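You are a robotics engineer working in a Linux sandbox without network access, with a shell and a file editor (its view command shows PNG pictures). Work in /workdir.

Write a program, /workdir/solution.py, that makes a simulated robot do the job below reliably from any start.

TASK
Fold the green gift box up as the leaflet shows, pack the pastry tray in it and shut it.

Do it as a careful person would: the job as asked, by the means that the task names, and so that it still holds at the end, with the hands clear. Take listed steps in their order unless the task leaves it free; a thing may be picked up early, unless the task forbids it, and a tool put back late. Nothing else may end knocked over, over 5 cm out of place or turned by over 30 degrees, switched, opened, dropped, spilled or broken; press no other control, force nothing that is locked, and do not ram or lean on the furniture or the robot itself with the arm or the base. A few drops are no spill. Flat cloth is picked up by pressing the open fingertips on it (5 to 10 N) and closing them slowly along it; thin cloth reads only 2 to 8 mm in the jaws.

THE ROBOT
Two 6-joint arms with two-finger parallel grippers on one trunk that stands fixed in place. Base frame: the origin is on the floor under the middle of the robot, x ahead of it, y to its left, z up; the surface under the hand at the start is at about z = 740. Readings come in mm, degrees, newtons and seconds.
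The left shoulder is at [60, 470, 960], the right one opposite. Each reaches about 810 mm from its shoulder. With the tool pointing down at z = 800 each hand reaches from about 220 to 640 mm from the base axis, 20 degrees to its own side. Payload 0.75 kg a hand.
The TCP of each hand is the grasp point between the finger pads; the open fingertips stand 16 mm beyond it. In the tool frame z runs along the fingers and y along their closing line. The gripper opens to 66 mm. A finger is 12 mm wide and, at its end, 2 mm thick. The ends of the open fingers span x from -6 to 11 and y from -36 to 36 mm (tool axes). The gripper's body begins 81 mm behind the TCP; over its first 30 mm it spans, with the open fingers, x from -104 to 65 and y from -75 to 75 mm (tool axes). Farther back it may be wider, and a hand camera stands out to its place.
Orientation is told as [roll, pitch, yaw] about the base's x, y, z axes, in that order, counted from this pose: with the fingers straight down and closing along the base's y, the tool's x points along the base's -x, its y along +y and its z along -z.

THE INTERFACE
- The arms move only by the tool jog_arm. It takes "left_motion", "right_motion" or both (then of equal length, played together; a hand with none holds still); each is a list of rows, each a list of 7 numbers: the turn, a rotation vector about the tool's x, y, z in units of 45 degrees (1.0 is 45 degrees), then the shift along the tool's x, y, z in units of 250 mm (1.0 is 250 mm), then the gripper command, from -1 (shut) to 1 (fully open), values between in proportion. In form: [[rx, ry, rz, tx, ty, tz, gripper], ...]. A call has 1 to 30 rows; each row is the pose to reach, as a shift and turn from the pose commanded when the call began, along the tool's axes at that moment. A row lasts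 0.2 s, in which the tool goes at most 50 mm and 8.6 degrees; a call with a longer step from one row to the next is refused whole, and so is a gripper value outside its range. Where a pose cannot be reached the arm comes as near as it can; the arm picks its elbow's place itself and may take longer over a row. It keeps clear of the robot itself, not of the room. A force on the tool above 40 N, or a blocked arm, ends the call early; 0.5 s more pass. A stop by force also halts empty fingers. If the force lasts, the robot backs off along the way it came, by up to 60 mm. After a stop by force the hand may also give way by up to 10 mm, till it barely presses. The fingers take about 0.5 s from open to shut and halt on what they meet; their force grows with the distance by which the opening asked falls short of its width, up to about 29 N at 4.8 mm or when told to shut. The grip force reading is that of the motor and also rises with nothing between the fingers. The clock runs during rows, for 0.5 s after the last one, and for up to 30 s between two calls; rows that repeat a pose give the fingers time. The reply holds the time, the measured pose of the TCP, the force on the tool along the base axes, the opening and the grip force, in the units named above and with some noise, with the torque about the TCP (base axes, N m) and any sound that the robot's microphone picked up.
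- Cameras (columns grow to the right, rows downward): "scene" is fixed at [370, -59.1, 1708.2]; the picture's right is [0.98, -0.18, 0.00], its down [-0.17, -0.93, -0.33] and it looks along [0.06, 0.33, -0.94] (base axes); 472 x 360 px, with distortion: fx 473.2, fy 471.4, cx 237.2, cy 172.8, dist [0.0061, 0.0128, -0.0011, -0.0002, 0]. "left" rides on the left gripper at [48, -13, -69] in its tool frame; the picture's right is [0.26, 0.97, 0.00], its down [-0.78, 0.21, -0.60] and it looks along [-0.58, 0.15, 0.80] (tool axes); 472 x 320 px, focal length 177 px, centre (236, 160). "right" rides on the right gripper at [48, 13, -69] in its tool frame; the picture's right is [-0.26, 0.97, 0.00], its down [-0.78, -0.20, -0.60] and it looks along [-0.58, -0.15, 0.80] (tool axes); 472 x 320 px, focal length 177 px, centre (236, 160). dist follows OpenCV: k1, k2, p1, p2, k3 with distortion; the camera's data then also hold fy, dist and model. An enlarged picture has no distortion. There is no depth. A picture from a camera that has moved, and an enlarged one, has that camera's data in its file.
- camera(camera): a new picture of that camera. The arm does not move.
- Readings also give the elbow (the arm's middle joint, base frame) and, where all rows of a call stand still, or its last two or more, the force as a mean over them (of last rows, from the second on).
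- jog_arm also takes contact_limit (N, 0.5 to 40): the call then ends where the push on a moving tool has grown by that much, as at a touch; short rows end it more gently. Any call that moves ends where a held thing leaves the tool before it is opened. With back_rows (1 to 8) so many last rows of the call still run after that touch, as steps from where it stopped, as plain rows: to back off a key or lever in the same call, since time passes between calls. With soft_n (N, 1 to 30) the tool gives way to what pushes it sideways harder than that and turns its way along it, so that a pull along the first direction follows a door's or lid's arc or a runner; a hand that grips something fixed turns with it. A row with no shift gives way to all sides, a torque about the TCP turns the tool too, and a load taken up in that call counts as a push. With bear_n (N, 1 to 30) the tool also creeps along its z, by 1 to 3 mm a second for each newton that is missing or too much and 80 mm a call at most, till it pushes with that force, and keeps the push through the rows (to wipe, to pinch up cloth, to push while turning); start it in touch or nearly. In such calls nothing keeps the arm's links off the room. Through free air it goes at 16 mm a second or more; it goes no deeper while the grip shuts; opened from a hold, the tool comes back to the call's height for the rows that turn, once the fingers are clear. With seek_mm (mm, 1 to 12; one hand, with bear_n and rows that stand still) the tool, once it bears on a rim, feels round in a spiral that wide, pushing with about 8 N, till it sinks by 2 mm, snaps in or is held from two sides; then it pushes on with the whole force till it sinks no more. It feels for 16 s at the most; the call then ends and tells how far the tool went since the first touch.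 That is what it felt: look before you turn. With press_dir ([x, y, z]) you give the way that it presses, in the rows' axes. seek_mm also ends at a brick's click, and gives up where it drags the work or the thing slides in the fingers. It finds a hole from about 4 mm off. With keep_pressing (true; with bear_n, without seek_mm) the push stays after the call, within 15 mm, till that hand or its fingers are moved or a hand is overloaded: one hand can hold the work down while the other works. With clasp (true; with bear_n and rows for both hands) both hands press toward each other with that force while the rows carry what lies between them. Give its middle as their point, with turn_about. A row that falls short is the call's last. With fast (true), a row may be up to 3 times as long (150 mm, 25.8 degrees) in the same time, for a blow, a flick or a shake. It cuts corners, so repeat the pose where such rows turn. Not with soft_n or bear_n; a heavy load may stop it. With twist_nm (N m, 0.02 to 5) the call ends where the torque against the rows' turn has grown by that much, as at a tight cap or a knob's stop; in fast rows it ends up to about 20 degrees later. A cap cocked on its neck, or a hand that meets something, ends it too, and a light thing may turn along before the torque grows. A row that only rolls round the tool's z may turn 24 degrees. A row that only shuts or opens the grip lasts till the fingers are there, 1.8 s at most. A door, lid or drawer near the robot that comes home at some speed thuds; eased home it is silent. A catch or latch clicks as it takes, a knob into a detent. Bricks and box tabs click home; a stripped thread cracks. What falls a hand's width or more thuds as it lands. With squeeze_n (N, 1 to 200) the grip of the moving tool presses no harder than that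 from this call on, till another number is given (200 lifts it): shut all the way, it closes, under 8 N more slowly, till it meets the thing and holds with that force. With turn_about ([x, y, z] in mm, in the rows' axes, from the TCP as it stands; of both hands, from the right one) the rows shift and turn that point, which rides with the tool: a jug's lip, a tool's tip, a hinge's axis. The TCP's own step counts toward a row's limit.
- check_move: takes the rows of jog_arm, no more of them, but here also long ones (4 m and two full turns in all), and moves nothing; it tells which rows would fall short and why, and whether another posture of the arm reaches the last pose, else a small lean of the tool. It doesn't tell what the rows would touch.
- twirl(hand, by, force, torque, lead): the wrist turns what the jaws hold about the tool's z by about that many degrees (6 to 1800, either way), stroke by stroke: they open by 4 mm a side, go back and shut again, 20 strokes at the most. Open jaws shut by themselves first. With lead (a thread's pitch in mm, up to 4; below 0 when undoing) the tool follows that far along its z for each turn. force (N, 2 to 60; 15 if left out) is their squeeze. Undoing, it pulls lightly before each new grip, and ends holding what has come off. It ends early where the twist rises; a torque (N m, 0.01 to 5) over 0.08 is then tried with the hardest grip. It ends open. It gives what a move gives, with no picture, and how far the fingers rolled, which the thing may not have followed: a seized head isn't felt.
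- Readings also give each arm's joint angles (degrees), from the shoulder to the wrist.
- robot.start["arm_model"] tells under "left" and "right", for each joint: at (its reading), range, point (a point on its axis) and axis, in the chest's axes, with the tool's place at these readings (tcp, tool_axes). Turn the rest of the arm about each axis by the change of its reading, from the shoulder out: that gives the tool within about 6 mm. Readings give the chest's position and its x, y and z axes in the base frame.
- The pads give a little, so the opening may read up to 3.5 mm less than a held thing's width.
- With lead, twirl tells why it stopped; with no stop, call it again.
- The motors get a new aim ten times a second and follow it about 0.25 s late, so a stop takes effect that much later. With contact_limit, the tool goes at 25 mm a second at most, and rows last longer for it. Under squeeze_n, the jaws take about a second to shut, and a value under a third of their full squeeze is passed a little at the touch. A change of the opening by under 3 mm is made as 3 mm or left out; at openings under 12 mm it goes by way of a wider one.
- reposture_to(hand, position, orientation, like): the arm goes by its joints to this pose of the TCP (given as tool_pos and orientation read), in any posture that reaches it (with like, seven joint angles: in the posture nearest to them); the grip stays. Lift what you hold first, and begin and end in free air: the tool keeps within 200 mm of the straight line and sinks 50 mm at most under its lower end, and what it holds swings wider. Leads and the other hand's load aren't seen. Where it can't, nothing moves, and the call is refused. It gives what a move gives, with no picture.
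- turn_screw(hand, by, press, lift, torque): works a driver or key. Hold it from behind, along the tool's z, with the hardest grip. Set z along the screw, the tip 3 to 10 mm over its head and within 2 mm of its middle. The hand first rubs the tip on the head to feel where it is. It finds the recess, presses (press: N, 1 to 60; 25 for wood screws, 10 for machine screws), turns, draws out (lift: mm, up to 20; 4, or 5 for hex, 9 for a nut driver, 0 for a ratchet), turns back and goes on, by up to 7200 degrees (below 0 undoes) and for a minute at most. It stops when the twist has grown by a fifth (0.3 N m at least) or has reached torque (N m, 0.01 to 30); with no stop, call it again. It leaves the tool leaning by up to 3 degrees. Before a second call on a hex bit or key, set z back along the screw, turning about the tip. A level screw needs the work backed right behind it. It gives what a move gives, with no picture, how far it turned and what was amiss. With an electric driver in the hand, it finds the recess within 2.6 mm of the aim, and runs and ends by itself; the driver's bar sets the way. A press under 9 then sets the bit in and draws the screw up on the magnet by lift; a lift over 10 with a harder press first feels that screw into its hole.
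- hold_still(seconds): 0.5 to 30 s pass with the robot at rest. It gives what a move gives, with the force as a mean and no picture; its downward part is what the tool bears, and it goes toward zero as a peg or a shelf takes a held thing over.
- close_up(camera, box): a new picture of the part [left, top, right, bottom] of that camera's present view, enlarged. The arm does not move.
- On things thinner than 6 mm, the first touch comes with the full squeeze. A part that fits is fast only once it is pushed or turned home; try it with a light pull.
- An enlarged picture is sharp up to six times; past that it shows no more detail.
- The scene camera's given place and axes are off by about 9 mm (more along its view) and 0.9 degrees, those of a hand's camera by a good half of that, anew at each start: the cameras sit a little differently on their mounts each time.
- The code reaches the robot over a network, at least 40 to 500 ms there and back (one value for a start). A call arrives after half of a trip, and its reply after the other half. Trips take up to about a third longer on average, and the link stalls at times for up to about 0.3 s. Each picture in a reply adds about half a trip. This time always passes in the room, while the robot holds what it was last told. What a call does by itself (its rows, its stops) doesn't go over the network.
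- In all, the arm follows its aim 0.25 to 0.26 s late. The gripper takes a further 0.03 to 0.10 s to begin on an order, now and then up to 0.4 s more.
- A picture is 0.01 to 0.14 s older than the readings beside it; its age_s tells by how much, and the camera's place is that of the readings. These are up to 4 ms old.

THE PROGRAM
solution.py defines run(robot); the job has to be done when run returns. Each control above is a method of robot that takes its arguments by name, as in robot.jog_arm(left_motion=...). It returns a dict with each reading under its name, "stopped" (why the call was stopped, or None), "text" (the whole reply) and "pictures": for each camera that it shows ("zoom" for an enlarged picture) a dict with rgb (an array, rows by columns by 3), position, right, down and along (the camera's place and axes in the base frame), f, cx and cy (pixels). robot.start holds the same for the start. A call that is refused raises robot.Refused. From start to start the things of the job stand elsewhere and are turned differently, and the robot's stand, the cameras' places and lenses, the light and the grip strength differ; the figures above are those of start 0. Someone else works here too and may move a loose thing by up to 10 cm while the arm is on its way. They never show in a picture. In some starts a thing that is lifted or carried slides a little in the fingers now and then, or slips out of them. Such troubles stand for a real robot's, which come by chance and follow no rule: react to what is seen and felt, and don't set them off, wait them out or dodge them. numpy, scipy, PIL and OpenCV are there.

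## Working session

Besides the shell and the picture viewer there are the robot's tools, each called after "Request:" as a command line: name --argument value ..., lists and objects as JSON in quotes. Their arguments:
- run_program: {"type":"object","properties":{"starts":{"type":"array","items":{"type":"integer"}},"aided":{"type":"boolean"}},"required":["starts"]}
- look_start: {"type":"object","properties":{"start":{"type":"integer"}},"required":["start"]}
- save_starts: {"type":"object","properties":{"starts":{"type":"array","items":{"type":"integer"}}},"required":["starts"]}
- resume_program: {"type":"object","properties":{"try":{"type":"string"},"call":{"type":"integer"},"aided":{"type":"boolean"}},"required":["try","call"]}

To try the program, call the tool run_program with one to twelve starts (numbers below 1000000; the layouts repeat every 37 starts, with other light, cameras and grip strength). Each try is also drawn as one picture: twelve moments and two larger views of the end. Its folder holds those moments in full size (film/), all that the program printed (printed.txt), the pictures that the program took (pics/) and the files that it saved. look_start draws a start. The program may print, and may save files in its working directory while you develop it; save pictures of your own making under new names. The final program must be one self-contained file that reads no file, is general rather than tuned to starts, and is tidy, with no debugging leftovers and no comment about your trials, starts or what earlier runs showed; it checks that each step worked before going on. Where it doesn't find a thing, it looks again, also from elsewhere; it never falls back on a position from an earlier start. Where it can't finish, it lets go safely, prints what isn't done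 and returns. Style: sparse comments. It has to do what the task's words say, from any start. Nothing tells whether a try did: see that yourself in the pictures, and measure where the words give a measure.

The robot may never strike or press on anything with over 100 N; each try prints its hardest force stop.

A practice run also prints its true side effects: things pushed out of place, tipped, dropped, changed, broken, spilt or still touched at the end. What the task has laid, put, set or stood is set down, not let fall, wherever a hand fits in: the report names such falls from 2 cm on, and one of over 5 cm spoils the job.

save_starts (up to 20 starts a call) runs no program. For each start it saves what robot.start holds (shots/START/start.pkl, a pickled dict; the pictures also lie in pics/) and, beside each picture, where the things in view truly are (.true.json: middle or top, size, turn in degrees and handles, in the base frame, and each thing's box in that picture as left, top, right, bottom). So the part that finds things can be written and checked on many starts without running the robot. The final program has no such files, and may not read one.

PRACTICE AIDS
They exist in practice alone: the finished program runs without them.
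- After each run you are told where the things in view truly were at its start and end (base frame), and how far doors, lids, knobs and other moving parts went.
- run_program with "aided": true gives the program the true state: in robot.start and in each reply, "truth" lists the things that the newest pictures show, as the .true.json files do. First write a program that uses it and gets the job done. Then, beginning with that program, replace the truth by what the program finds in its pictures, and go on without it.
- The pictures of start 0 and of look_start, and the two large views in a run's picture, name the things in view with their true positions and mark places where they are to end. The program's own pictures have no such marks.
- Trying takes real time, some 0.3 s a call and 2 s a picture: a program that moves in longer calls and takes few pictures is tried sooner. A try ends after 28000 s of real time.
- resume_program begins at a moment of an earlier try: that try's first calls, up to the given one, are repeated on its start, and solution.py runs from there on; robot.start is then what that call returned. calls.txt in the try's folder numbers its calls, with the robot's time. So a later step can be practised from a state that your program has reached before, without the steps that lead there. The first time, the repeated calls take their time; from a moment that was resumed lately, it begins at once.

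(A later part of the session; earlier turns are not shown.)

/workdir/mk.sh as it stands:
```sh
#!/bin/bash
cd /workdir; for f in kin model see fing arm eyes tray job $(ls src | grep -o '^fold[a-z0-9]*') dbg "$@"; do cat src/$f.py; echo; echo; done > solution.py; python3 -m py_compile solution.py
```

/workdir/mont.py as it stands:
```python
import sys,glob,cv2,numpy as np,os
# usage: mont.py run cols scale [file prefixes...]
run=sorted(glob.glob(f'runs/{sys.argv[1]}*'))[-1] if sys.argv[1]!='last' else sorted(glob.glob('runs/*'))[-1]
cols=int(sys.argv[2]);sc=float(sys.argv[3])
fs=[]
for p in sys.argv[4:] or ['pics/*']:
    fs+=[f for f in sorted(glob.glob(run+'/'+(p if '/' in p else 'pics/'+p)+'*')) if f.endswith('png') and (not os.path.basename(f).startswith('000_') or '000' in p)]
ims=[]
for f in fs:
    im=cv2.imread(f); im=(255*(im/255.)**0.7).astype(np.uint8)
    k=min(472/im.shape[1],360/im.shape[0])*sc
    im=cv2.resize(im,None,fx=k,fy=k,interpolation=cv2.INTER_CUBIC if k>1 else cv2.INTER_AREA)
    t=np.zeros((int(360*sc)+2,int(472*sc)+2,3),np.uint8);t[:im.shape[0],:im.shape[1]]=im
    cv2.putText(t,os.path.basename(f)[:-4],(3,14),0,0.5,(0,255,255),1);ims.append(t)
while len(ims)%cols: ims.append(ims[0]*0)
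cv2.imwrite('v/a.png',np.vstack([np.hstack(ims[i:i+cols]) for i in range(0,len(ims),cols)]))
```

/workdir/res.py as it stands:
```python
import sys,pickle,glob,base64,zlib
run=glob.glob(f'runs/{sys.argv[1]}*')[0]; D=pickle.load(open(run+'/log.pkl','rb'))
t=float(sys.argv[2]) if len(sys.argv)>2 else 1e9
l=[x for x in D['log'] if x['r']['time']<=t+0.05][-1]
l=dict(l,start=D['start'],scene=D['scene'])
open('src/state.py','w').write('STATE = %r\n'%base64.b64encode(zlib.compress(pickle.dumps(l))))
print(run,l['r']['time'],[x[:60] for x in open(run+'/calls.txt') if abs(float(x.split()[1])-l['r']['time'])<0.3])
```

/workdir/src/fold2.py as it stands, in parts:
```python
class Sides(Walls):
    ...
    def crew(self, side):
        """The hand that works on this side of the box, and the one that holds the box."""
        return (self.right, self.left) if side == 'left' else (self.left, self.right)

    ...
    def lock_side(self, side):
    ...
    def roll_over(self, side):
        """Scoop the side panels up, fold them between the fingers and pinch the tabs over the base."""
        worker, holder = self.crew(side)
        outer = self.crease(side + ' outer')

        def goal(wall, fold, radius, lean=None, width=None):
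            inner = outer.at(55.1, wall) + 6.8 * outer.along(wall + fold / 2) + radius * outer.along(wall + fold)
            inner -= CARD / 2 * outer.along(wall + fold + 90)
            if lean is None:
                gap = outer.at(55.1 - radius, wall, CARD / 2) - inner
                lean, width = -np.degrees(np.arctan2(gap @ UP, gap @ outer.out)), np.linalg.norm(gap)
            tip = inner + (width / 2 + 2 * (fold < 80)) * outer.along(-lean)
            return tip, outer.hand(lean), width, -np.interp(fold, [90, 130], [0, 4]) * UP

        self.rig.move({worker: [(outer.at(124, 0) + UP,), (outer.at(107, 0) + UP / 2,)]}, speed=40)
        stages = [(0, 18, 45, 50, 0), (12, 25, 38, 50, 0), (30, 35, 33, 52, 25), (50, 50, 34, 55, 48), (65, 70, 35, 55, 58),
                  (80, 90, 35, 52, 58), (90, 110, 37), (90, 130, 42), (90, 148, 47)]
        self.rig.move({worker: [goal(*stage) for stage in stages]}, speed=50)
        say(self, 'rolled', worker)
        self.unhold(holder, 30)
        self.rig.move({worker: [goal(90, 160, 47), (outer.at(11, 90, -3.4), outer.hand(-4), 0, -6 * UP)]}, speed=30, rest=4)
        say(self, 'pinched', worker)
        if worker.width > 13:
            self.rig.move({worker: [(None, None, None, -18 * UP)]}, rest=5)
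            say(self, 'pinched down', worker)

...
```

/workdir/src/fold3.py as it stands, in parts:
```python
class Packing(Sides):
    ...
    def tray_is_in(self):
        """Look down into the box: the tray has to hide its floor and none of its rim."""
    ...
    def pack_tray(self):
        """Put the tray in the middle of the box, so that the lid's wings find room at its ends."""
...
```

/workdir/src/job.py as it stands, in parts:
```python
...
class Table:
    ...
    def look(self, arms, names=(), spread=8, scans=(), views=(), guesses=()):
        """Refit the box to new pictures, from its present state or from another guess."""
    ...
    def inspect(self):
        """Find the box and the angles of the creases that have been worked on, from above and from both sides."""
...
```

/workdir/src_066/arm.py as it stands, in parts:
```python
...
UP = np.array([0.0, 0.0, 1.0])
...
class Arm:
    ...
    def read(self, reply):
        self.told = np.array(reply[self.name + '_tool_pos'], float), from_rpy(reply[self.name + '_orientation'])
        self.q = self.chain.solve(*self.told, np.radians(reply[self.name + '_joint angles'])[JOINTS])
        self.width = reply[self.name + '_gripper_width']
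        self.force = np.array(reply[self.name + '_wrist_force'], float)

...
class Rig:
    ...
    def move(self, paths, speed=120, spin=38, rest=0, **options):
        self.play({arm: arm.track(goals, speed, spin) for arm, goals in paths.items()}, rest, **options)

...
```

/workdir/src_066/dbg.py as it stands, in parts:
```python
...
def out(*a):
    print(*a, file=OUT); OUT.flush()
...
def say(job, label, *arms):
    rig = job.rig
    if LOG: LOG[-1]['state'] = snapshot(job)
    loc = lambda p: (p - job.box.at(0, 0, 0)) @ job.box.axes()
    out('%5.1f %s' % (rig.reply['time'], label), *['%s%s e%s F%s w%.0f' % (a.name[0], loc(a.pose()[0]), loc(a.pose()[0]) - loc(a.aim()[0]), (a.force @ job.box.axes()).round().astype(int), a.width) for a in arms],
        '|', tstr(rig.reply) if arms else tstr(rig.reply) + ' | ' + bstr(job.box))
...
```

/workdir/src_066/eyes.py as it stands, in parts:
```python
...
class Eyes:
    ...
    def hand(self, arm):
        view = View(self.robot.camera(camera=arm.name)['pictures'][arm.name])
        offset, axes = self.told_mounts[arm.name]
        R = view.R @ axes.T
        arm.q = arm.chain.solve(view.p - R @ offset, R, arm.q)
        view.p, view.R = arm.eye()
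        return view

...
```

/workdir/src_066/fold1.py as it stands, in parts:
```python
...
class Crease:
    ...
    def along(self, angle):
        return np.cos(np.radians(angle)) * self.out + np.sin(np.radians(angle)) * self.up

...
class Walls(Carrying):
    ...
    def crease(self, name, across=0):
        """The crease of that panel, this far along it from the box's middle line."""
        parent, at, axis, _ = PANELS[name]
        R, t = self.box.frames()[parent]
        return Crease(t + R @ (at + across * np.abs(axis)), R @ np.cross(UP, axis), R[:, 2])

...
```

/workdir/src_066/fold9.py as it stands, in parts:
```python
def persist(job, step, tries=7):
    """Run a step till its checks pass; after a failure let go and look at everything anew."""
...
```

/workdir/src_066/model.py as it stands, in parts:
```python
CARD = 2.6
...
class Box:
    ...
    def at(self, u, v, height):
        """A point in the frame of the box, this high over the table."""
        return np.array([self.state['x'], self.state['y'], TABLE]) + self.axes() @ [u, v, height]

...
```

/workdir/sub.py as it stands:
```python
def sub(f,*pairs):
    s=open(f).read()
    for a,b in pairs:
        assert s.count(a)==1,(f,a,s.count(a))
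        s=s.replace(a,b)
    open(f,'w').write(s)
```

Request:
resume_program --try "066_start3026" --call 229 --aided true

```text
start 3026: the program ran to its end; ended at 669 s after 126 calls; force stops 0; side effects: none; picture: runs/069_start3026/film.png
truly, at the start (base frame, mm): green gift box middle [393.0, 230.0, 741.0], turned -90.0 degrees; pastry tray middle [456.0, -162.0, 754.0], turned -38.0 degrees; green gift box inside top [397.0, 230.0, 743.0], turned -90.0 degrees; green gift box left front ear middle [315.0, 337.0, 741.0], turned to -0.0 degrees (shut 90.0, open 0.0); green gift box left outer wall middle [393.0, 346.0, 741.0], turned to -0.0 degrees (shut 90.0, open 0.0); green gift box front wall middle [314.0, 230.0, 741.0], turned to 0.0 degrees (shut 90.0, open 0.0); green gift box left wall top middle [393.0, 377.0, 741.0], turned to -0.0 degrees (shut 90.0, open 0.0); green gift box left inner wall middle [393.0, 407.0, 741.0], turned to -0.0 degrees (shut 90.0, open 0.0); green gift box left back ear middle [471.0, 337.0, 741.0], turned to 0.0 degrees (shut 90.0, open 0.0); green gift box back wall middle [472.0, 230.0, 741.0], turned to -0.0 degrees (shut 90.0, open 0.0); green gift box right front ear middle [315.0, 123.0, 741.0], turned to -0.0 degrees (shut 90.0, open 0.0); green gift box right outer wall middle [393.0, 114.0, 741.0], turned to -0.0 degrees (shut 90.0, open 0.0); green gift box left lid wing middle [550.0, 326.0, 741.0], turned to 0.0 degrees (shut 90.0, open 0.0); green gift box lid middle [549.0, 230.0, 741.0], turned to -0.0 degrees (shut 90.0, open 0.0); green gift box right back ear middle [470.0, 122.0, 741.0], turned to 0.0 degrees (shut 90.0, open 0.0); green gift box right wall top middle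 [393.0, 83.0, 741.0], turned to -0.0 degrees (shut 90.0, open 0.0)
truly, at the end (base frame, mm): green gift box middle [383.0, 22.0, 741.0], turned 90.0 degrees; pastry tray middle [479.0, -336.0, 754.0], turned 89.0 degrees; green gift box inside top [379.0, 22.0, 743.0], turned 90.0 degrees; green gift box right inner wall middle [383.0, 199.0, 742.0], turned to 0.1 degrees (shut 90.0, open 0.0); green gift box right lid wing middle [292.0, 119.0, 829.0], turned to 0.3 degrees (shut 90.0, open 0.0); green gift box right wall top middle [383.0, 169.0, 742.0], turned to -0.1 degrees (shut 90.0, open 0.0); green gift box right outer wall middle [383.0, 138.0, 742.0], turned to 0.1 degrees (shut 90.0, open 0.0); green gift box right back ear middle [353.0, 109.0, 768.0], turned to 84.0 degrees (shut 90.0, open 0.0); green gift box left wall top middle [382.0, -101.0, 788.0], turned to 30.3 degrees (shut 90.0, open 0.0); green gift box right front ear middle [413.0, 113.0, 768.0], turned to 74.1 degrees (shut 90.0, open 0.0); green gift box left lid wing middle [292.0, -75.0, 829.0], turned to 0.2 degrees (shut 90.0, open 0.0); green gift box left inner wall middle [382.0, -77.0, 803.0], turned to 72.7 degrees (shut 90.0, open 0.0); green gift box left outer wall middle [382.0, -83.0, 763.0], turned to 52.0 degrees (shut 90.0, open 0.0); green gift box left back ear middle [353.0, -64.0, 768.0], turned to 86.0 degrees (shut 90.0, open 0.0); green gift box tuck flap middle [237.0, 22.0, 877.0], turned to 2.9 degrees (shut 90.0, open 0.0); green gift box left front ear middle [412.0, -64.0, 768.0], turned to 87.3 degrees (shut 90.0, open 0.0)
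truly, parts that move: green gift box left front ear turns from 90 (shut) to 0 (open) degrees: -0 at the start, -0 to 90.1 on the way, 87.3 at the end; green gift box left outer wall turns from 90 (shut) to 0 (open) degrees: -0 at the start, -0 to 90.6 on the way, 52 at the end; green gift box front wall turns from 90 (shut) to 0 (open) degrees: 0 at the start, 0 to 89.3 on the way, 88.9 at the end; green gift box left wall top turns from 90 (shut) to 0 (open) degrees: -0 at the start, -4.3 to 62.9 on the way, 30.3 at the end; green gift box left inner wall turns from 90 (shut) to 0 (open) degrees: -0 at the start, -0 to 128.3 on the way, 72.7 at the end; green gift box left back ear turns from 90 (shut) to 0 (open) degrees: 0 at the start, 0 to 124.5 on the way, 86 at the end; green gift box back wall turns from 90 (shut) to 0 (open) degrees: -0 at the start, -0 to 92.2 on the way, 89.5 at the end; green gift box right front ear turns from 90 (shut) to 0 (open) degrees: -0 at the start, -0 to 74.1 on the way, 74.1 at the end
```

```bash
cd /workdir && cat $(ls -d runs/* | tail -1)/log.txt | grep -vE 'located|holding' | sed -E 's/tray [0-9,-]+ y[0-9-]+ t[0-9]//; s/[LR][FB]e=[0-9]+ //g; s/\| est.*//' | grep -v look | cut -c1-200
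```

```text
-- inward
438.1 rolled r[ 0.9 74.  13.4] e[ 0.9  1.4 -0.8] F[7 7 3] w36 | box 384,8,741 y179 t0  Lt=46 Li=104 Lo=88 F=84 B=84 lid=-48
442.9 pinched r[-0.2 81.4  9.7] e[-0.2 -0.4 -2.6] F[7 9 3] w9 | box 386,11,742 y178 t0  Lt=62 Li=118 Lo=90 F=84 B=84
446.7 borne r[-2.  81.5  4. ] e[-1.8  0.1 -5.7] F[ 0  2 16] w10 | box 387,11,741 y179 t0  Lt=63 Li=117 Lo=90 F=84 B=84
484.4 turned l[-51.8 -28.2  38.9] e[-1.9 -0.8  2.9] F[ 11 -14   2] w2 | box 387,-1,742 y179 t0  Lt=35 Li=68 Lo=52 F=89 B=83 lid=-48
-- high
510.5 rolled r[ 0.  79.1 32.6] e[ 0.  1. -1.] F[6 7 3] w22 | box 386,0,741 y179 t0  Lt=48 Li=105 Lo=88 F=89 B=83 lid=-48
515.7 pinched r[ 0.  81.2 29.3] e[ 0.  -3.6  0. ] F[ 4  4 13] w9 | box 387,2,742 y179 t0  Lt=61 Li=119 Lo=90 F=89 B=83
520.4 borne r[ 0.9 82.7 17.6] e[  0.9   1.5 -11.7] F[ 2  2 10] w10 | box 386,1,741 y179 t0  Lt=61 Li=119 Lo=90 F=89 B=83
-- lean
572.6 rolled r[ 0.1 72.9 12.9] e[ 0.1  0.4 -1.3] F[7 7 4] w36 | box 383,5,741 y180 t0  Lt=48 Li=102 Lo=88 F=89 B=83 lid=-48
578.1 pinched r[-3.3 79.9 18.4] e[-3.3 -4.9  6.1] F[ 4  7 10] w10 | box 386,9,747 y180 t3  Lt=62 Ro=3 Li=118 Lo=90 F=89 B=83
582.4 borne r[-0.5 82.   7.8] e[  2.8   2.1 -10.6] F[-6 -8  8] w10 | box 384,8,741 y179 t0  Lt=61 Ro=1 Li=118 Lo=90 F=89 B=83
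-- ridge
629.4 ridge 20 r[-3.4 80.1 38.2] e[-3.4 -0.2  3.2] F[ 2  2 -4] w45 | box 382,8,741 y180 t0  Lt=40 Li=78 Lo=73 F=89 B=83 lid=-49
   !! stopped in row 4 (right hand): the held thing left the tool; the commanded pose is now the []
632.9 ridge 8 r[-1.5 88.1 44.4] e[-1.5  1.3 -0.5] F[-7 -3 -3] w34 | box 382,8,741 y180 t0  Lt=29 Li=90 Lo=72 F=89 B=84 lid=-49
   !! stopped in row 4 (right hand): the held thing left the tool; the commanded pose is now the []
636.6 ridge 3 r[-0.3 88.7 47.3] e[-0.3 -0.3 -2.2] F[ 4  5 10] w25 | box 382,8,741 y179 t0  Lt=2 Li=116 Lo=77 F=89 B=84 lid=-49
638.6 rolled r[-5.7 59.3 37.9] e[ -5.7 -13.3  23.7] F[ 9 10 23] w40 | box 387,19,741 y179 t0  Lt=1 Li=118 Lo=89 F=89 B=92 lid=-49
642.6 pinched r[-4.2 69.5 30.6] e[ -4.2 -15.3  18.3] F[ 0 -2 16] w10 | box 385,22,741 y180 t0  Lt=45 Li=128 Lo=91 F=89 B=91
647.0 borne r[-3.6 72.6 17. ] e[  0.6   3.  -13.6] F[ 3  5 11] w10 | box 386,21,741 y179 t0  Lt=60 Li=119 Lo=90 F=89 B=91
```

```bash
cd /workdir && python3 - <<'E'
import glob,re
for r in sorted(glob.glob('runs/05[56]*')+glob.glob('runs/062*')+glob.glob('runs/066*')):
    txt=open(r+'/log.txt').read(); s=r[9:]
    for k,S in (7,'L'),(8,'R'):
        m=re.search(r'## %d(.*?)## %d'%(k,k+1),txt,re.S)
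        if not m: continue
        L=m[1].split('\n'); g=lambda l:tuple(int((re.search(S+x+r'=(-?\d+)',l.split('| est')[0]) or [0,0])[1]) for x in 'oti')
        i=next((i for i,l in enumerate(L) if ' rolled ' in l),None)
        if i is None: continue
        j=max(j for j in range(i) if ' pried ' in L[j])
        s+=' | pried %2d %2d %2d set %2d %2d %2d rolled %2d %3d'%(*g(L[j]),*g(L[i-1]),*g(L[i])[1:])
    print('%-10s'%s.split(' ')[0],s[s.find('|'):])
E
```

```text
start113   | pried  0 13 43 set  0  0 17 rolled 86  63 | pried  0 13 38 set  0  0 14 rolled 87  63
start151   | pried  0 15 38 set  0  1 15 rolled 98  49 | pried  3 17 40 set  0  4 16 rolled 99  49
start189   | pried  0 13 36 set  0  0 13 rolled 94  52 | pried  0 12 39 set  0  0 14 rolled 99  47
start228   | pried  0 12 41 set  0  0 15 rolled 91  59 | pried  0 13 41 set  0  0 15 rolled 99  47
start266   | pried  0 13 46 set  0  0 18 rolled 98  50 | pried  2 16 40 set  0  4 16 rolled 99  48
start75    | pried  0 16 39 set  0  1 14 rolled 88  59 | pried  0 17 34 set  0  2 11 rolled 99  48
start304   | pried  4 29 24 set  0 10  7 rolled 94  53 | pried  0 16 39 set  0  1 14 rolled 99  48
start344   | pried  0 18 35 set  0  2 12 rolled 97  50 | pried  0 14 38 set  0  0 13 rolled 99  46
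start382   | pried  4 20 38 set  0  6 15 rolled 98  46 | pried  1 16 42 set  0  3 18 rolled 80  71
start420   0
start459   | pried  3 20 36 set  0  5 14 rolled 95  54 | pried  0 15 35 set  0  0 12 rolled 99  47
start498   | pried  0 14 39 set  0  0 14 rolled 97  51 | pried  0 18 36 set  0  2 12 rolled 99  48
start536   | pried  0 15 41 set  0  1 15 rolled 95  50 | pried  5 16 36 set  0  0  0 rolled 99  50
start2003  | pried  0 14 39 set  0  0 15 rolled 72  78 | pried  0 16 33 set  0  1 11 rolled 99  45
start2075  | pried  0 17 40 set  0  2 15 rolled 99  46 | pried  0 16 35 set  0  1 12 rolled 99  48
start2097  | pried  1 16 40 set  0  3 17 rolled 98  49 | pried  0 15 33 set  0  0 11 rolled 99  49
start420   | pried  0 14 36 set  0  0 13 rolled 93  54 | pried  0 14 39 set  0  0 14 rolled 99  48
start2001  | pried  2 16 41 set  0  3 17 rolled 98  48 | pried  2 15 41 set  0  2 17 rolled 99  48
start2077  | pried  0 14 39 set  0  0 14 rolled 89  58 | pried  0 16 36 set  0  2 13 rolled 99  48
start2086  | pried  3 16 37 set  0  2 15 rolled 91  56 | pried  0 14 37 set  0  0 13 rolled 99  47
start3018  | pried  0 13 42 set  0  1 16 rolled 98  49 | pried  0 16 34 set  0  1 11 rolled 99  47
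start3022  | pried  0 13 42 set  0  0 16 rolled 94  54 | pried  0 14 35 set  0  0 12 rolled 99  49
start3023  | pried  0 12 45 set  0  0 18 rolled 98  50 | pried  0 14 40 set  0  1 15 rolled 99  47
start3024  | pried  0 12 40 set  0  0 15 rolled 80  68 | pried  0 17 32 set  0  2 10 rolled 99  47
start3026  | pried  0 13 41 set  0  0 16 rolled 36 114 | pried  0 15 36 set  0  1 13 rolled 99  48
start3028  | pried  2 19 36 set  0  5 14 rolled 99  50 | pried  0 17 34 set  0  2 12 rolled 99  49
start3030  | pried  4 20 36 set  0  5 14 rolled 89  60 | pried  0 15 39 set  0  1 14 rolled 99  47
```

```bash
cd /workdir && tail -3 runs/069_start3026/calls.txt; python3 res.py 069_start3026; cat > src/e2.py <<'E'
def script(job):
    job.retries = 1
    job.inspect()
    job.lock_side('left')
E
./mk.sh state e2
```

```text
353 664.9 s camera
354 668.8 s jog_arm
355 669.0 s close_up
runs/069_start3026 668.8 ['354 668.8 s jog_arm\n', '355 669.0 s close_up\n']
```

Request:
resume_program --try "069_start3026" --call 354 --aided true

```text
start 3026: the program ran to its end; ended at 739 s after 39 calls; force stops 0; side effects: none; picture: runs/070_start3026/film.png
truly, at the start (base frame, mm): green gift box middle [393.0, 230.0, 741.0], turned -90.0 degrees; pastry tray middle [456.0, -162.0, 754.0], turned -38.0 degrees; green gift box inside top [397.0, 230.0, 743.0], turned -90.0 degrees; green gift box left front ear middle [315.0, 337.0, 741.0], turned to -0.0 degrees (shut 90.0, open 0.0); green gift box left outer wall middle [393.0, 346.0, 741.0], turned to -0.0 degrees (shut 90.0, open 0.0); green gift box front wall middle [314.0, 230.0, 741.0], turned to 0.0 degrees (shut 90.0, open 0.0); green gift box left wall top middle [393.0, 377.0, 741.0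], turned to -0.0 degrees (shut 90.0, open 0.0); green gift box left inner wall middle [393.0, 407.0, 741.0], turned to -0.0 degrees (shut 90.0, open 0.0); green gift box left back ear middle [471.0, 337.0, 741.0], turned to 0.0 degrees (shut 90.0, open 0.0); green gift box back wall middle [472.0, 230.0, 741.0], turned to -0.0 degrees (shut 90.0, open 0.0); green gift box right front ear middle [315.0, 123.0, 741.0], turned to -0.0 degrees (shut 90.0, open 0.0); green gift box right outer wall middle [393.0, 114.0, 741.0], turned to -0.0 degrees (shut 90.0, open 0.0); green gift box left lid wing middle [550.0, 326.0, 741.0], turned to 0.0 degrees (shut 90.0, open 0.0); green gift box lid middle [549.0, 230.0, 741.0], turned to -0.0 degrees (shut 90.0, open 0.0); green gift box right back ear middle [470.0, 122.0, 741.0], turned to 0.0 degrees (shut 90.0, open 0.0); green gift box right wall top middle [393.0, 83.0, 741.0], turned to -0.0 degrees (shut 90.0, open 0.0)
truly, at the end (base frame, mm): green gift box middle [384.0, -2.0, 741.0], turned 89.0 degrees; pastry tray middle [479.0, -336.0, 754.0], turned 89.0 degrees; green gift box inside top [380.0, -2.0, 743.0], turned 89.0 degrees; green gift box left inner wall middle [383.0, -100.0, 802.0], turned to 72.8 degrees (shut 90.0, open 0.0); green gift box left wall top middle [382.0, -125.0, 788.0], turned to 33.5 degrees (shut 90.0, open 0.0); green gift box right front ear middle [417.0, 88.0, 768.0], turned to 74.1 degrees (shut 90.0, open 0.0); green gift box right back ear middle [355.0, 85.0, 769.0], turned to 83.9 degrees (shut 90.0, open 0.0); green gift box left outer wall middle [382.0, -108.0, 763.0], turned to 52.1 degrees (shut 90.0, open 0.0); green gift box left front ear middle [413.0, -89.0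, 768.0], turned to 87.4 degrees (shut 90.0, open 0.0); green gift box left back ear middle [352.0, -88.0, 769.0], turned to 85.6 degrees (shut 90.0, open 0.0); green gift box right outer wall middle [387.0, 114.0, 742.0], turned to 0.3 degrees (shut 90.0, open 0.0); green gift box left lid wing middle [288.0, -97.0, 827.0], turned to 0.2 degrees (shut 90.0, open 0.0); green gift box right wall top middle [387.0, 144.0, 742.0], turned to -0.1 degrees (shut 90.0, open 0.0); green gift box front wall middle [437.0, -3.0, 769.0], turned to 88.5 degrees (shut 90.0, open 0.0); green gift box right lid wing middle [291.0, 96.0, 827.0], turned to 0.3 degrees (shut 90.0, open 0.0); green gift box back wall middle [331.0, -1.0, 769.0], turned to 86.6 degrees (shut 90.0, open 0.0)
truly, parts that move: green gift box left front ear turns from 90 (shut) to 0 (open) degrees: -0 at the start, -0 to 90.1 on the way, 87.4 at the end; green gift box left outer wall turns from 90 (shut) to 0 (open) degrees: -0 at the start, -0 to 90.6 on the way, 52.1 at the end; green gift box front wall turns from 90 (shut) to 0 (open) degrees: 0 at the start, 0 to 89.6 on the way, 88.5 at the end; green gift box left wall top turns from 90 (shut) to 0 (open) degrees: -0 at the start, -4.3 to 62.9 on the way, 33.5 at the end; green gift box left inner wall turns from 90 (shut) to 0 (open) degrees: -0 at the start, -0 to 128.3 on the way, 72.8 at the end; green gift box left back ear turns from 90 (shut) to 0 (open) degrees: 0 at the start, 0 to 124.5 on the way, 85.6 at the end; green gift box back wall turns from 90 (shut) to 0 (open) degrees: -0 at the start, -0 to 92.2 on the way, 86.6 at the end; green gift box right front ear turns from 90 (shut) to 0 (open) degrees: -0 at the start, -0 to 74.1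 on the way, 74.1 at the end
```

```bash
cd /workdir && cat $(ls -d runs/* | tail -1)/log.txt | grep -vE 'located|holding' | sed -E 's/tray [0-9,-]+ y[0-9-]+ t[0-9]//; s/R[FB]e=[0-9]+ //g; s/\| est.*//' | cut -c1-200
```

```text
678.4 look 0.94 0.94 | box 383,22,741 y180 t0  Lt=30 Li=73 Lo=52 LFe=87 LBe=86 tuck=3 
690.5 look 0.87 0.87 | box 383,22,741 y180 t0  Li=73 Lo=52 LFe=87 LBe=86 F=89 B=90 lid=-49 
696.9 turned l[-53.3 -19.1  40.4] e[-1.2  0.6  4.4] F[ 11 -13   2] w2 | box 383,-3,743 y179 t1  Lt=30 Li=73 Lo=52 LBe=86 F=89 B=89 lid=-49
706.5 look 0.80 0.80 | box 383,-3,741 y179 t0  Lt=30 Li=73 Lo=52 LBe=86 F=89 B=88 lid=-49 
713.6 look 0.92 0.92 | box 383,-3,741 y179 t0  Lt=30 Li=73 Lo=52 LFe=87 LBe=86 F=89 B=88 lid=-49 
722.2 rolled r[-0.2 74.6 12. ] e[-0.2  2.  -2.2] F[6 5 3] w36 | box 383,-3,741 y179 t0  Lt=43 Li=109 Lo=88 LFe=89 LBe=89 F=89 B=88 lid=-49
727.0 pinched r[ 0.1 83.2 11.1] e[ 0.1 -1.6 -1.2] F[7 7 4] w8 | box 383,-1,742 y179 t1  Lt=62 Ro=1 Li=118 Lo=90 LFe=90 LBe=90 F=89 B=88
730.8 borne r[ 0.  84.   3.9] e[-0.1  0.9 -7.2] F[ 3  4 15] w10 | box 384,-2,741 y179 t0  Lt=62 Li=118 Lo=90 LFe=90 LBe=90 F=89 B=88
737.8 look 0.90 0.90 | box 384,-2,741 y179 t0  Lt=34 Li=73 Lo=52 LFe=87 LBe=86 F=88 B=87 
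Traceback (most recent call last):
  File "solution.py", line 1745, in run
    script(job)
    ~~~~~~^^^^^
  File "solution.py", line 1760, in script
    job.lock_side('left')
    ~~~~~~~~~~~~~^^^^^^^^
  File "solution.py", line 1371, in lock_side
    self.press_rim(side)
    ~~~~~~~~~~~~~~^^^^^^
  File "solution.py", line 1453, in press_rim
    self.demand(side + ' outer', 90)
    ~~~~~~~~~~~^^^^^^^^^^^^^^^^^^^^^
  File "solution.py", line 1168, in demand
    raise Failed(f'the {name} panel stands at only {self.box.state[name]:.0f} degrees')
<run_path>.Failed: the left outer panel stands at only 50 degrees
```

```bash
cd /workdir && python3 res.py 066_start3026 369.9; cat > src/e2.py <<'E'
def script(self):
    side = 'left'
    worker, holder = self.crew(side)
    outer = self.crease(side + ' outer')
    def goal(wall, fold, radius, lean=None, width=None):
        inner = outer.at(55.1, wall) + 6.8 * outer.along(wall + fold / 2) + radius * outer.along(wall + fold)
        inner -= CARD / 2 * outer.along(wall + fold + 90)
        if lean is None:
            gap = outer.at(55.1 - radius, wall, CARD / 2) - inner
            lean, width = -np.degrees(np.arctan2(gap @ UP, gap @ outer.out)), np.linalg.norm(gap)
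        tip = inner + (width / 2 + 2 * (fold < 80)) * outer.along(-lean)
        return tip, outer.hand(lean), width, -np.interp(fold, [90, 130], [0, 4]) * UP
    self.rig.move({worker: [(outer.at(124, 0) + UP,), (outer.at(107, 0) + UP / 2,)]}, speed=40)
    stages = [(0, 18, 45, 50, 0), (12, 25, 38, 50, 0), (30, 35, 33, 52, 25), (50, 50, 34, 55, 48), (65, 70, 35, 55, 58),
              (80, 90, 35, 52, 58), (90, 110, 37), (90, 130, 42), (90, 148, 47)]
    for stage in stages:
        self.rig.move({worker: [goal(*stage)]}, speed=50)
        say(self, str(stage[:2]), worker)
        if stage[0] >= 65: self.eyes.hand(holder); self.eyes.hand(worker)
E
./mk.sh state e2; awk '$2>366 && $2<378' runs/066_start3026/calls.txt
```

```text
runs/066_start3026 369.0 ['203 369.0 s jog_arm\n', '204 369.2 s camera\n']
202 366.8 s jog_arm
203 369.0 s jog_arm
204 369.2 s camera
205 369.7 s close_up
206 371.9 s jog_arm
207 377.0 s jog_arm
```

Request:
resume_program --try "066_start3026" --call 203 --aided true

```text
start 3026: the program ran to its end; ended at 389 s after 20 calls; force stops 0; side effects: gift box is still touched; gift box left side is still touched; gift box left inner is still touched; picture: runs/071_start3026/film.png
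truly, at the start (base frame, mm): green gift box middle [393.0, 230.0, 741.0], turned -90.0 degrees; pastry tray middle [456.0, -162.0, 754.0], turned -38.0 degrees; green gift box inside top [397.0, 230.0, 743.0], turned -90.0 degrees; green gift box left front ear middle [315.0, 337.0, 741.0], turned to -0.0 degrees (shut 90.0, open 0.0); green gift box left outer wall middle [393.0, 346.0, 741.0], turned to -0.0 degrees (shut 90.0, open 0.0); green gift box front wall middle [314.0, 230.0, 741.0], turned to 0.0 degrees (shut 90.0, open 0.0); green gift box left wall top middle [393.0, 377.0, 741.0], turned to -0.0 degrees (shut 90.0, open 0.0); green gift box left inner wall middle [393.0, 407.0, 741.0], turned to -0.0 degrees (shut 90.0, open 0.0); green gift box left back ear middle [471.0, 337.0, 741.0], turned to 0.0 degrees (shut 90.0, open 0.0); green gift box back wall middle [472.0, 230.0, 741.0], turned to -0.0 degrees (shut 90.0, open 0.0); green gift box right front ear middle [315.0, 123.0, 741.0], turned to -0.0 degrees (shut 90.0, open 0.0); green gift box right outer wall middle [393.0, 114.0, 741.0], turned to -0.0 degrees (shut 90.0, open 0.0); green gift box left lid wing middle [550.0, 326.0, 741.0], turned to 0.0 degrees (shut 90.0, open 0.0); green gift box lid middle [549.0, 230.0, 741.0], turned to -0.0 degrees (shut 90.0, open 0.0); green gift box right back ear middle [470.0, 122.0, 741.0], turned to 0.0 degrees (shut 90.0, open 0.0); green gift box right wall top middle [393.0, 83.0, 741.0], turned to -0.0 degrees (shut 90.0, open 0.0)
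truly, at the end (base frame, mm): green gift box middle [385.0, 0.0, 741.0], turned 89.0 degrees; pastry tray middle [479.0, -336.0, 754.0], turned 89.0 degrees; green gift box inside top [381.0, 1.0, 743.0], turned 89.0 degrees; green gift box left inner wall middle [384.0, -67.0, 774.0], turned to 54.4 degrees (shut 90.0, open 0.0); green gift box left outer wall middle [383.0, -88.0, 769.0], turned to 89.7 degrees (shut 90.0, open 0.0); green gift box left wall top middle [383.0, -85.0, 796.0], turned to 92.3 degrees (shut 90.0, open 0.0); green gift box left back ear middle [351.0, -84.0, 770.0], turned to 89.4 degrees (shut 90.0, open 0.0); green gift box front wall middle [439.0, -1.0, 769.0], turned to 84.3 degrees (shut 90.0, open 0.0); green gift box right front ear middle [420.0, 91.0, 770.0], turned to 74.1 degrees (shut 90.0, open 0.0); green gift box right back ear middle [355.0, 88.0, 770.0], turned to 84.8 degrees (shut 90.0, open 0.0); green gift box back wall middle [331.0, 2.0, 769.0], turned to 84.4 degrees (shut 90.0, open 0.0); green gift box right outer wall middle [387.0, 116.0, 742.0], turned to 1.0 degrees (shut 90.0, open 0.0); green gift box right wall top middle [388.0, 147.0, 742.0], turned to -0.1 degrees (shut 90.0, open 0.0); green gift box left lid wing middle [286.0, -94.0, 827.0], turned to 0.3 degrees (shut 90.0, open 0.0); green gift box lid middle [289.0, 2.0, 827.0], turned to -46.7 degrees (shut 90.0, open 0.0); green gift box right lid wing middle [290.0, 99.0, 827.0], turned to 0.4 degrees (shut 90.0, open 0.0)
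truly, parts that move: green gift box left front ear turns from 90 (shut) to 0 (open) degrees: -0 at the start, -54.1 to 154.7 on the way, 89.4 at the end; green gift box left outer wall turns from 90 (shut) to 0 (open) degrees: -0 at the start, -0.1 to 90.8 on the way, 89.7 at the end; green gift box front wall turns from 90 (shut) to 0 (open) degrees: 0 at the start, 0 to 153.6 on the way, 84.3 at the end; green gift box left wall top turns from 90 (shut) to 0 (open) degrees: -0 at the start, -0.3 to 92.3 on the way, 92.3 at the end; green gift box left inner wall turns from 90 (shut) to 0 (open) degrees: -0 at the start, -0.3 to 54.4 on the way, 54.4 at the end; green gift box left back ear turns from 90 (shut) to 0 (open) degrees: 0 at the start, -72.1 to 151.1 on the way, 89.4 at the end; green gift box back wall turns from 90 (shut) to 0 (open) degrees: -0 at the start, -0 to 160.7 on the way, 84.4 at the end; green gift box right front ear turns from 90 (shut) to 0 (open) degrees: -0 at the start, -54.1 to 152.8 on the way, 74.1 at the end
```

```bash
cd /workdir && r=$(ls -d runs/* | tail -1); cat $r/log.txt | sed -E 's/tray [0-9,-]+ y[0-9-]+ t[0-9]//; s/R[FB]e=[0-9]+ //g; s/\| est.*//' | cut -c1-200; python3 mont.py last 4 0.8
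```

```text
372.2 (0, 18) r[ -0.3 197.   14.3] e[-0.3  2.5  0.8] F[-6  0 -6] w0 | box 385,0,741 y179 t0  Lt=3 Ro=1 Li=19 Lo=2 LFe=77 LBe=82 F=89 B=85 lid=-47
373.6 (12, 25) r[ -0.2 184.2  34.9] e[-0.2  3.5 -1. ] F[ 3  4 -5] w0 | box 385,0,741 y179 t0  Lt=10 Ro=1 Li=34 Lo=4 LFe=77 LBe=82 F=89 B=85 lid=-47
375.0 (30, 35) r[ -2.1 168.5  51.7] e[-2.1  3.9 -0.1] F[ 0  3 -5] w25 | box 385,0,741 y179 t0  Lt=14 Ro=1 Li=40 Lo=19 LFe=77 LBe=82 F=89 B=85 lid=-47
376.6 (50, 50) r[ -3.  137.7  64.1] e[-3.   2.   1.6] F[6 5 4] w48 | box 385,0,741 y179 t0  Lt=11 Ro=1 Li=34 Lo=52 LFe=82 LBe=83 F=84 B=85 lid=-47
378.7 (65, 70) r[ -3.  105.5  60.1] e[-3.   1.3  1.9] F[7 5 4] w59 | box 385,0,741 y179 t0  Lt=8 Ro=1 Li=28 Lo=80 LFe=88 LBe=88 F=84 B=84 lid=-47
380.9 (80, 90) r[-4.  80.2 48.1] e[-4.   2.7  2.5] F[8 8 6] w59 | box 385,0,741 y179 t0  Lt=30 Ro=1 Li=40 Lo=91 LFe=94 LBe=94 F=84 B=84 lid=-47
383.1 (90, 110) r[-4.  68.7 36.4] e[-4.   0.3  2.2] F[6 6 4] w51 | box 385,0,741 y179 t0  Lt=66 Ro=1 Li=40 Lo=90 LFe=91 LBe=91 F=84 B=84 lid=-47
385.2 (90, 130) r[-2.5 70.2 23.9] e[-2.5  0.9  0. ] F[5 6 4] w44 | box 385,0,741 y179 t0  Lt=90 Ro=1 Li=39 Lo=90 LFe=90 LBe=90 F=84 B=84 lid=-47
387.7 (90, 148) r[-0.9 72.5 14.5] e[-0.9 -0.1  0.2] F[6 6 4] w36 | box 385,0,741 y179 t0  Lt=92 Ro=1 Li=54 Lo=90 LFe=90 LBe=90 F=84 B=84 lid=-47
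```

View /workdir/v/a.png

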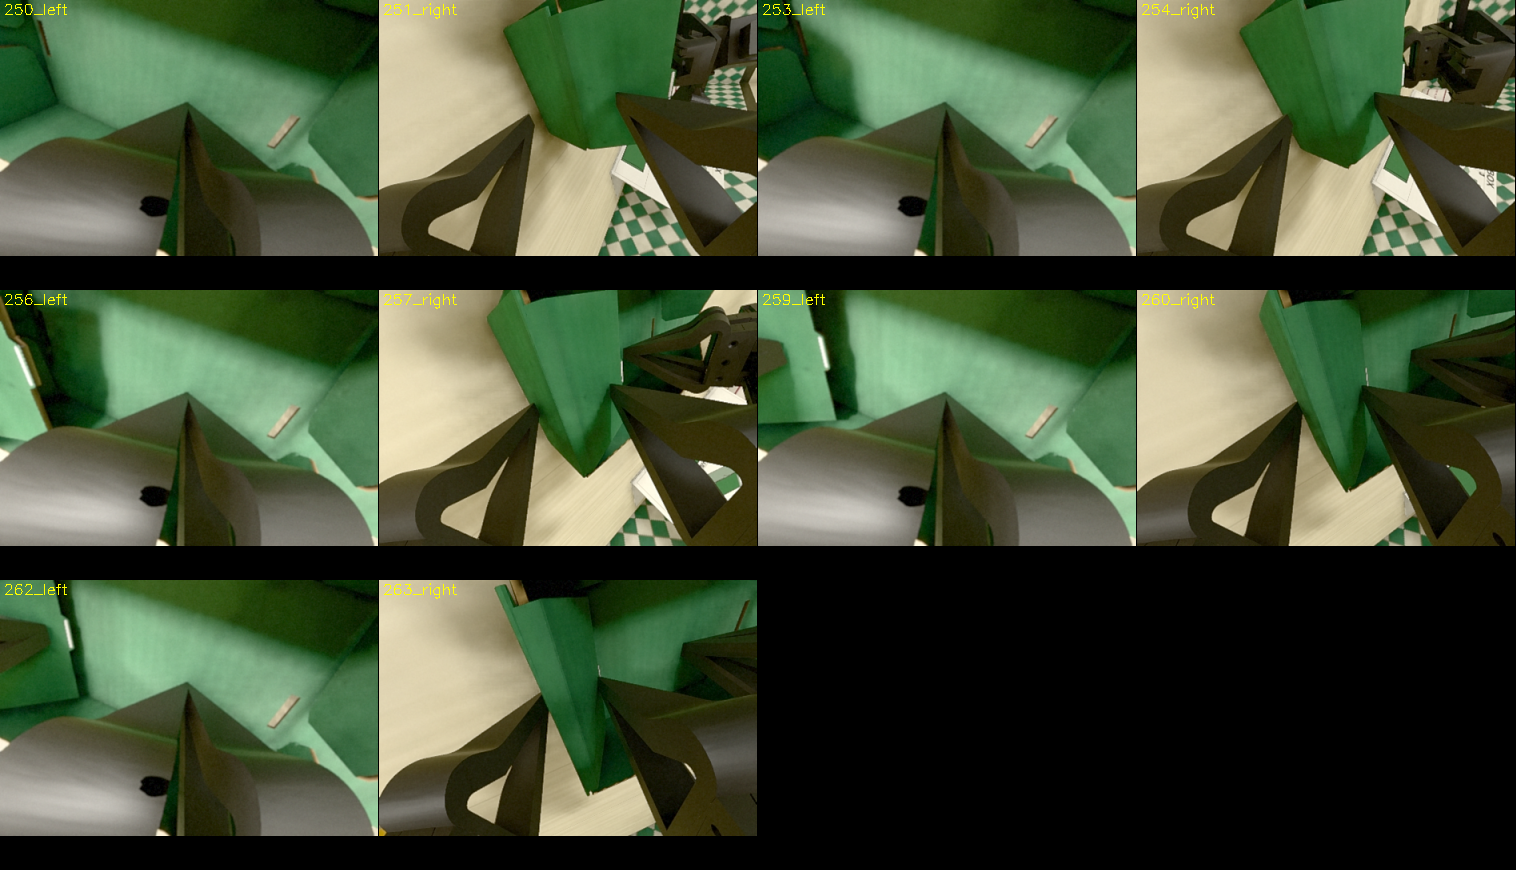

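```bash
cd /workdir && python3 - <<'E'
from sub import sub
sub('src/e2.py',("""    for stage in stages:
        self.rig.move({worker: [goal(*stage)]}, speed=50)
        say(self, str(stage[:2]), worker)
        if stage[0] >= 65: self.eyes.hand(holder); self.eyes.hand(worker)
""","""    self.rig.move({worker: [goal(*stage) for stage in stages]}, speed=50)
    say(self, 'rolled', worker)
"""))
E
./mk.sh state e2
```

```text
(no output)
```

Request:
resume_program --try "066_start3026" --call 206 --aided true

```text
start 3026: the program ran to its end; ended at 373 s after 1 calls; force stops 1, the hardest at 50 N; side effects: gift box is still touched; picture: runs/072_start3026/film.png
truly, at the start (base frame, mm): green gift box middle [393.0, 230.0, 741.0], turned -90.0 degrees; pastry tray middle [456.0, -162.0, 754.0], turned -38.0 degrees; green gift box inside top [397.0, 230.0, 743.0], turned -90.0 degrees; green gift box left front ear middle [315.0, 337.0, 741.0], turned to -0.0 degrees (shut 90.0, open 0.0); green gift box left outer wall middle [393.0, 346.0, 741.0], turned to -0.0 degrees (shut 90.0, open 0.0); green gift box front wall middle [314.0, 230.0, 741.0], turned to 0.0 degrees (shut 90.0, open 0.0); green gift box left wall top middle [393.0, 377.0, 741.0], turned to -0.0 degrees (shut 90.0, open 0.0); green gift box left inner wall middle [393.0, 407.0, 741.0], turned to -0.0 degrees (shut 90.0, open 0.0); green gift box left back ear middle [471.0, 337.0, 741.0], turned to 0.0 degrees (shut 90.0, open 0.0); green gift box back wall middle [472.0, 230.0, 741.0], turned to -0.0 degrees (shut 90.0, open 0.0); green gift box right front ear middle [315.0, 123.0, 741.0], turned to -0.0 degrees (shut 90.0, open 0.0); green gift box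 right outer wall middle [393.0, 114.0, 741.0], turned to -0.0 degrees (shut 90.0, open 0.0); green gift box left lid wing middle [550.0, 326.0, 741.0], turned to 0.0 degrees (shut 90.0, open 0.0); green gift box lid middle [549.0, 230.0, 741.0], turned to -0.0 degrees (shut 90.0, open 0.0); green gift box right back ear middle [470.0, 122.0, 741.0], turned to 0.0 degrees (shut 90.0, open 0.0); green gift box right wall top middle [393.0, 83.0, 741.0], turned to -0.0 degrees (shut 90.0, open 0.0)
truly, at the end (base frame, mm): green gift box middle [386.0, 5.0, 741.0], turned 89.0 degrees; pastry tray middle [479.0, -336.0, 754.0], turned 89.0 degrees; green gift box inside top [382.0, 5.0, 743.0], turned 89.0 degrees; green gift box left inner wall middle [382.0, -171.0, 751.0], turned to 17.9 degrees (shut 90.0, open 0.0); green gift box front wall middle [438.0, 3.0, 769.0], turned to 89.4 degrees (shut 90.0, open 0.0); green gift box right front ear middle [419.0, 95.0, 768.0], turned to 74.1 degrees (shut 90.0, open 0.0); green gift box left wall top middle [383.0, -142.0, 742.0], turned to 2.4 degrees (shut 90.0, open 0.0); green gift box right back ear middle [357.0, 92.0, 769.0], turned to 84.8 degrees (shut 90.0, open 0.0); green gift box back wall middle [333.0, 6.0, 769.0], turned to 85.2 degrees (shut 90.0, open 0.0); green gift box right outer wall middle [389.0, 121.0, 742.0], turned to 0.6 degrees (shut 90.0, open 0.0); green gift box left outer wall middle [384.0, -111.0, 742.0], turned to 0.0 degrees (shut 90.0, open 0.0); green gift box right wall top middle [390.0, 151.0, 742.0], turned to -0.1 degrees (shut 90.0, open 0.0); green gift box left front ear middle [414.0, -86.0, 768.0], turned to 76.7 degrees (shut 90.0, open 0.0); green gift box left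 back ear middle [353.0, -83.0, 769.0], turned to 82.2 degrees (shut 90.0, open 0.0); green gift box lid middle [291.0, 7.0, 827.0], turned to -46.8 degrees (shut 90.0, open 0.0); green gift box right lid wing middle [293.0, 104.0, 828.0], turned to 0.4 degrees (shut 90.0, open 0.0)
truly, parts that move: green gift box left front ear turns from 90 (shut) to 0 (open) degrees: -0 at the start, -0 to 76.7 on the way, 76.7 at the end; green gift box left outer wall turns from 90 (shut) to 0 (open) degrees: -0 at the start, -0 to -0 on the way, 0 at the end; green gift box front wall turns from 90 (shut) to 0 (open) degrees: 0 at the start, 0 to 89.4 on the way, 89.4 at the end; green gift box left wall top turns from 90 (shut) to 0 (open) degrees: -0 at the start, -0 to 2.4 on the way, 2.4 at the end; green gift box left inner wall turns from 90 (shut) to 0 (open) degrees: -0 at the start, -0 to 17.9 on the way, 17.9 at the end; green gift box left back ear turns from 90 (shut) to 0 (open) degrees: 0 at the start, 0 to 82.3 on the way, 82.2 at the end; green gift box back wall turns from 90 (shut) to 0 (open) degrees: -0 at the start, -0 to 85.3 on the way, 85.2 at the end; green gift box right front ear turns from 90 (shut) to 0 (open) degrees: -0 at the start, -0 to 74.1 on the way, 74.1 at the end
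```

```bash
cd /workdir && r=$(ls -d runs/* | tail -1); cat $r/log.txt | sed -E 's/tray [0-9,-]+ y[0-9-]+ t[0-9]//; s/R[FB]e=[0-9]+ //g; s/\| est.*//' | cut -c1-200
```

```text
   !! stopped in row 3 (right hand): the force on the tool passed its limit at 50 N (the reading []
Traceback (most recent call last):
  File "solution.py", line 1745, in run
    script(job)
    ~~~~~~^^^^^
  File "solution.py", line 1769, in script
    self.rig.move({worker: [(outer.at(124, 0) + UP,), (outer.at(107, 0) + UP / 2,)]}, speed=40)
    ~~~~~~~~~~~~~^^^^^^^^^^^^^^^^^^^^^^^^^^^^^^^^^^^^^^^^^^^^^^^^^^^^^^^^^^^^^^^^^^^^^^^^^^^^^^
  File "solution.py", line 556, in move
    self.play({arm: arm.track(goals, speed, spin) for arm, goals in paths.items()}, rest, **options)
    ~~~~~~~~~^^^^^^^^^^^^^^^^^^^^^^^^^^^^^^^^^^^^^^^^^^^^^^^^^^^^^^^^^^^^^^^^^^^^^^^^^^^^^^^^^^^^^^^
  File "solution.py", line 575, in play
    raise Failed(trouble)
<run_path>.Failed: stopped in row 3 (right hand): the force on the tool passed its limit at 50 N (the readings are from after the stop); the commanded pose is now the measured one
```

Request:
resume_program --try "066_start3026" --call 203 --aided true

```text
start 3026: the program ran to its end; ended at 376 s after 2 calls; force stops 0; side effects: gift box is still touched; gift box left side is still touched; gift box left inner is still touched; picture: runs/073_start3026/film.png
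truly, at the start (base frame, mm): green gift box middle [393.0, 230.0, 741.0], turned -90.0 degrees; pastry tray middle [456.0, -162.0, 754.0], turned -38.0 degrees; green gift box inside top [397.0, 230.0, 743.0], turned -90.0 degrees; green gift box left front ear middle [315.0, 337.0, 741.0], turned to -0.0 degrees (shut 90.0, open 0.0); green gift box left outer wall middle [393.0, 346.0, 741.0], turned to -0.0 degrees (shut 90.0, open 0.0); green gift box front wall middle [314.0, 230.0, 741.0], turned to 0.0 degrees (shut 90.0, open 0.0); green gift box left wall top middle [393.0, 377.0, 741.0], turned to -0.0 degrees (shut 90.0, open 0.0); green gift box left inner wall middle [393.0, 407.0, 741.0], turned to -0.0 degrees (shut 90.0, open 0.0); green gift box left back ear middle [471.0, 337.0, 741.0], turned to 0.0 degrees (shut 90.0, open 0.0); green gift box back wall middle [472.0, 230.0, 741.0], turned to -0.0 degrees (shut 90.0, open 0.0); green gift box right front ear middle [315.0, 123.0, 741.0], turned to -0.0 degrees (shut 90.0, open 0.0); green gift box right outer wall middle [393.0, 114.0, 741.0], turned to -0.0 degrees (shut 90.0, open 0.0); green gift box left lid wing middle [550.0, 326.0, 741.0], turned to 0.0 degrees (shut 90.0, open 0.0); green gift box lid middle [549.0, 230.0, 741.0], turned to -0.0 degrees (shut 90.0, open 0.0); green gift box right back ear middle [470.0, 122.0, 741.0], turned to 0.0 degrees (shut 90.0, open 0.0); green gift box right wall top middle [393.0, 83.0, 741.0], turned to -0.0 degrees (shut 90.0, open 0.0)
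truly, at the end (base frame, mm): green gift box middle [385.0, 0.0, 741.0], turned 89.0 degrees; pastry tray middle [479.0, -336.0, 754.0], turned 89.0 degrees; green gift box inside top [381.0, 1.0, 743.0], turned 89.0 degrees; green gift box left outer wall middle [383.0, -88.0, 769.0], turned to 90.3 degrees (shut 90.0, open 0.0); green gift box left inner wall middle [384.0, -67.0, 773.0], turned to 57.2 degrees (shut 90.0, open 0.0); green gift box left front ear middle [415.0, -85.0, 770.0], turned to 89.7 degrees (shut 90.0, open 0.0); green gift box left wall top middle [383.0, -84.0, 796.0], turned to 91.3 degrees (shut 90.0, open 0.0); green gift box left back ear middle [351.0, -84.0, 770.0], turned to 89.7 degrees (shut 90.0, open 0.0); green gift box front wall middle [439.0, -1.0, 769.0], turned to 83.8 degrees (shut 90.0, open 0.0); green gift box right front ear middle [420.0, 91.0, 770.0], turned to 74.1 degrees (shut 90.0, open 0.0); green gift box right back ear middle [355.0, 88.0, 770.0], turned to 84.9 degrees (shut 90.0, open 0.0); green gift box back wall middle [331.0, 2.0, 769.0], turned to 84.3 degrees (shut 90.0, open 0.0); green gift box right outer wall middle [387.0, 116.0, 742.0], turned to 1.0 degrees (shut 90.0, open 0.0); green gift box right wall top middle [388.0, 147.0, 742.0], turned to -0.1 degrees (shut 90.0, open 0.0); green gift box left lid wing middle [286.0, -94.0, 827.0], turned to 0.3 degrees (shut 90.0, open 0.0); green gift box lid middle [288.0, 2.0, 827.0], turned to -46.7 degrees (shut 90.0, open 0.0)
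truly, parts that move: green gift box left front ear turns from 90 (shut) to 0 (open) degrees: -0 at the start, -0 to 89.8 on the way, 89.7 at the end; green gift box left outer wall turns from 90 (shut) to 0 (open) degrees: -0 at the start, -0 to 90.3 on the way, 90.3 at the end; green gift box front wall turns from 90 (shut) to 0 (open) degrees: 0 at the start, 0 to 89.4 on the way, 83.8 at the end; green gift box left wall top turns from 90 (shut) to 0 (open) degrees: -0 at the start, -0 to 91.3 on the way, 91.3 at the end; green gift box left inner wall turns from 90 (shut) to 0 (open) degrees: -0 at the start, -0 to 57.2 on the way, 57.2 at the end; green gift box left back ear turns from 90 (shut) to 0 (open) degrees: 0 at the start, 0 to 89.8 on the way, 89.7 at the end; green gift box back wall turns from 90 (shut) to 0 (open) degrees: -0 at the start, -0 to 85.3 on the way, 84.3 at the end; green gift box right front ear turns from 90 (shut) to 0 (open) degrees: -0 at the start, -0 to 74.1 on the way, 74.1 at the end
```

```bash
cd /workdir && r=$(ls -d runs/* | tail -1); cat $r/log.txt | sed -E 's/tray [0-9,-]+ y[0-9-]+ t[0-9]//; s/R[FB]e=[0-9]+ //g; s/\| est.*//' | cut -c1-200
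```

```text
376.0 rolled r[-3.3 72.9 15.4] e[-3.3  0.3  1.1] F[6 7 5] w34 | box 385,0,741 y179 t0  Lt=91 Ro=1 Li=57 Lo=90 LFe=90 LBe=90 F=84 B=84 lid=-47
```

```bash
cd /workdir
python3 res.py 066_start2077 470; cat > src/e2.py <<'E'
def script(job):
    def step():
        if not job.retries: job.tray_is_in()
        job.pack_tray()
    out(persist(job, step))
E
./mk.sh state e2; awk '$2>462 && $2<476' runs/066_start2077/calls.txt
```

```text
runs/066_start2077 467.7 ['264 467.7 s jog_arm\n']
261 462.1 s jog_arm
262 463.9 s jog_arm
263 466.0 s jog_arm
264 467.7 s jog_arm
265 471.3 s jog_arm
266 474.2 s jog_arm
267 474.4 s camera
268 474.8 s close_up
```

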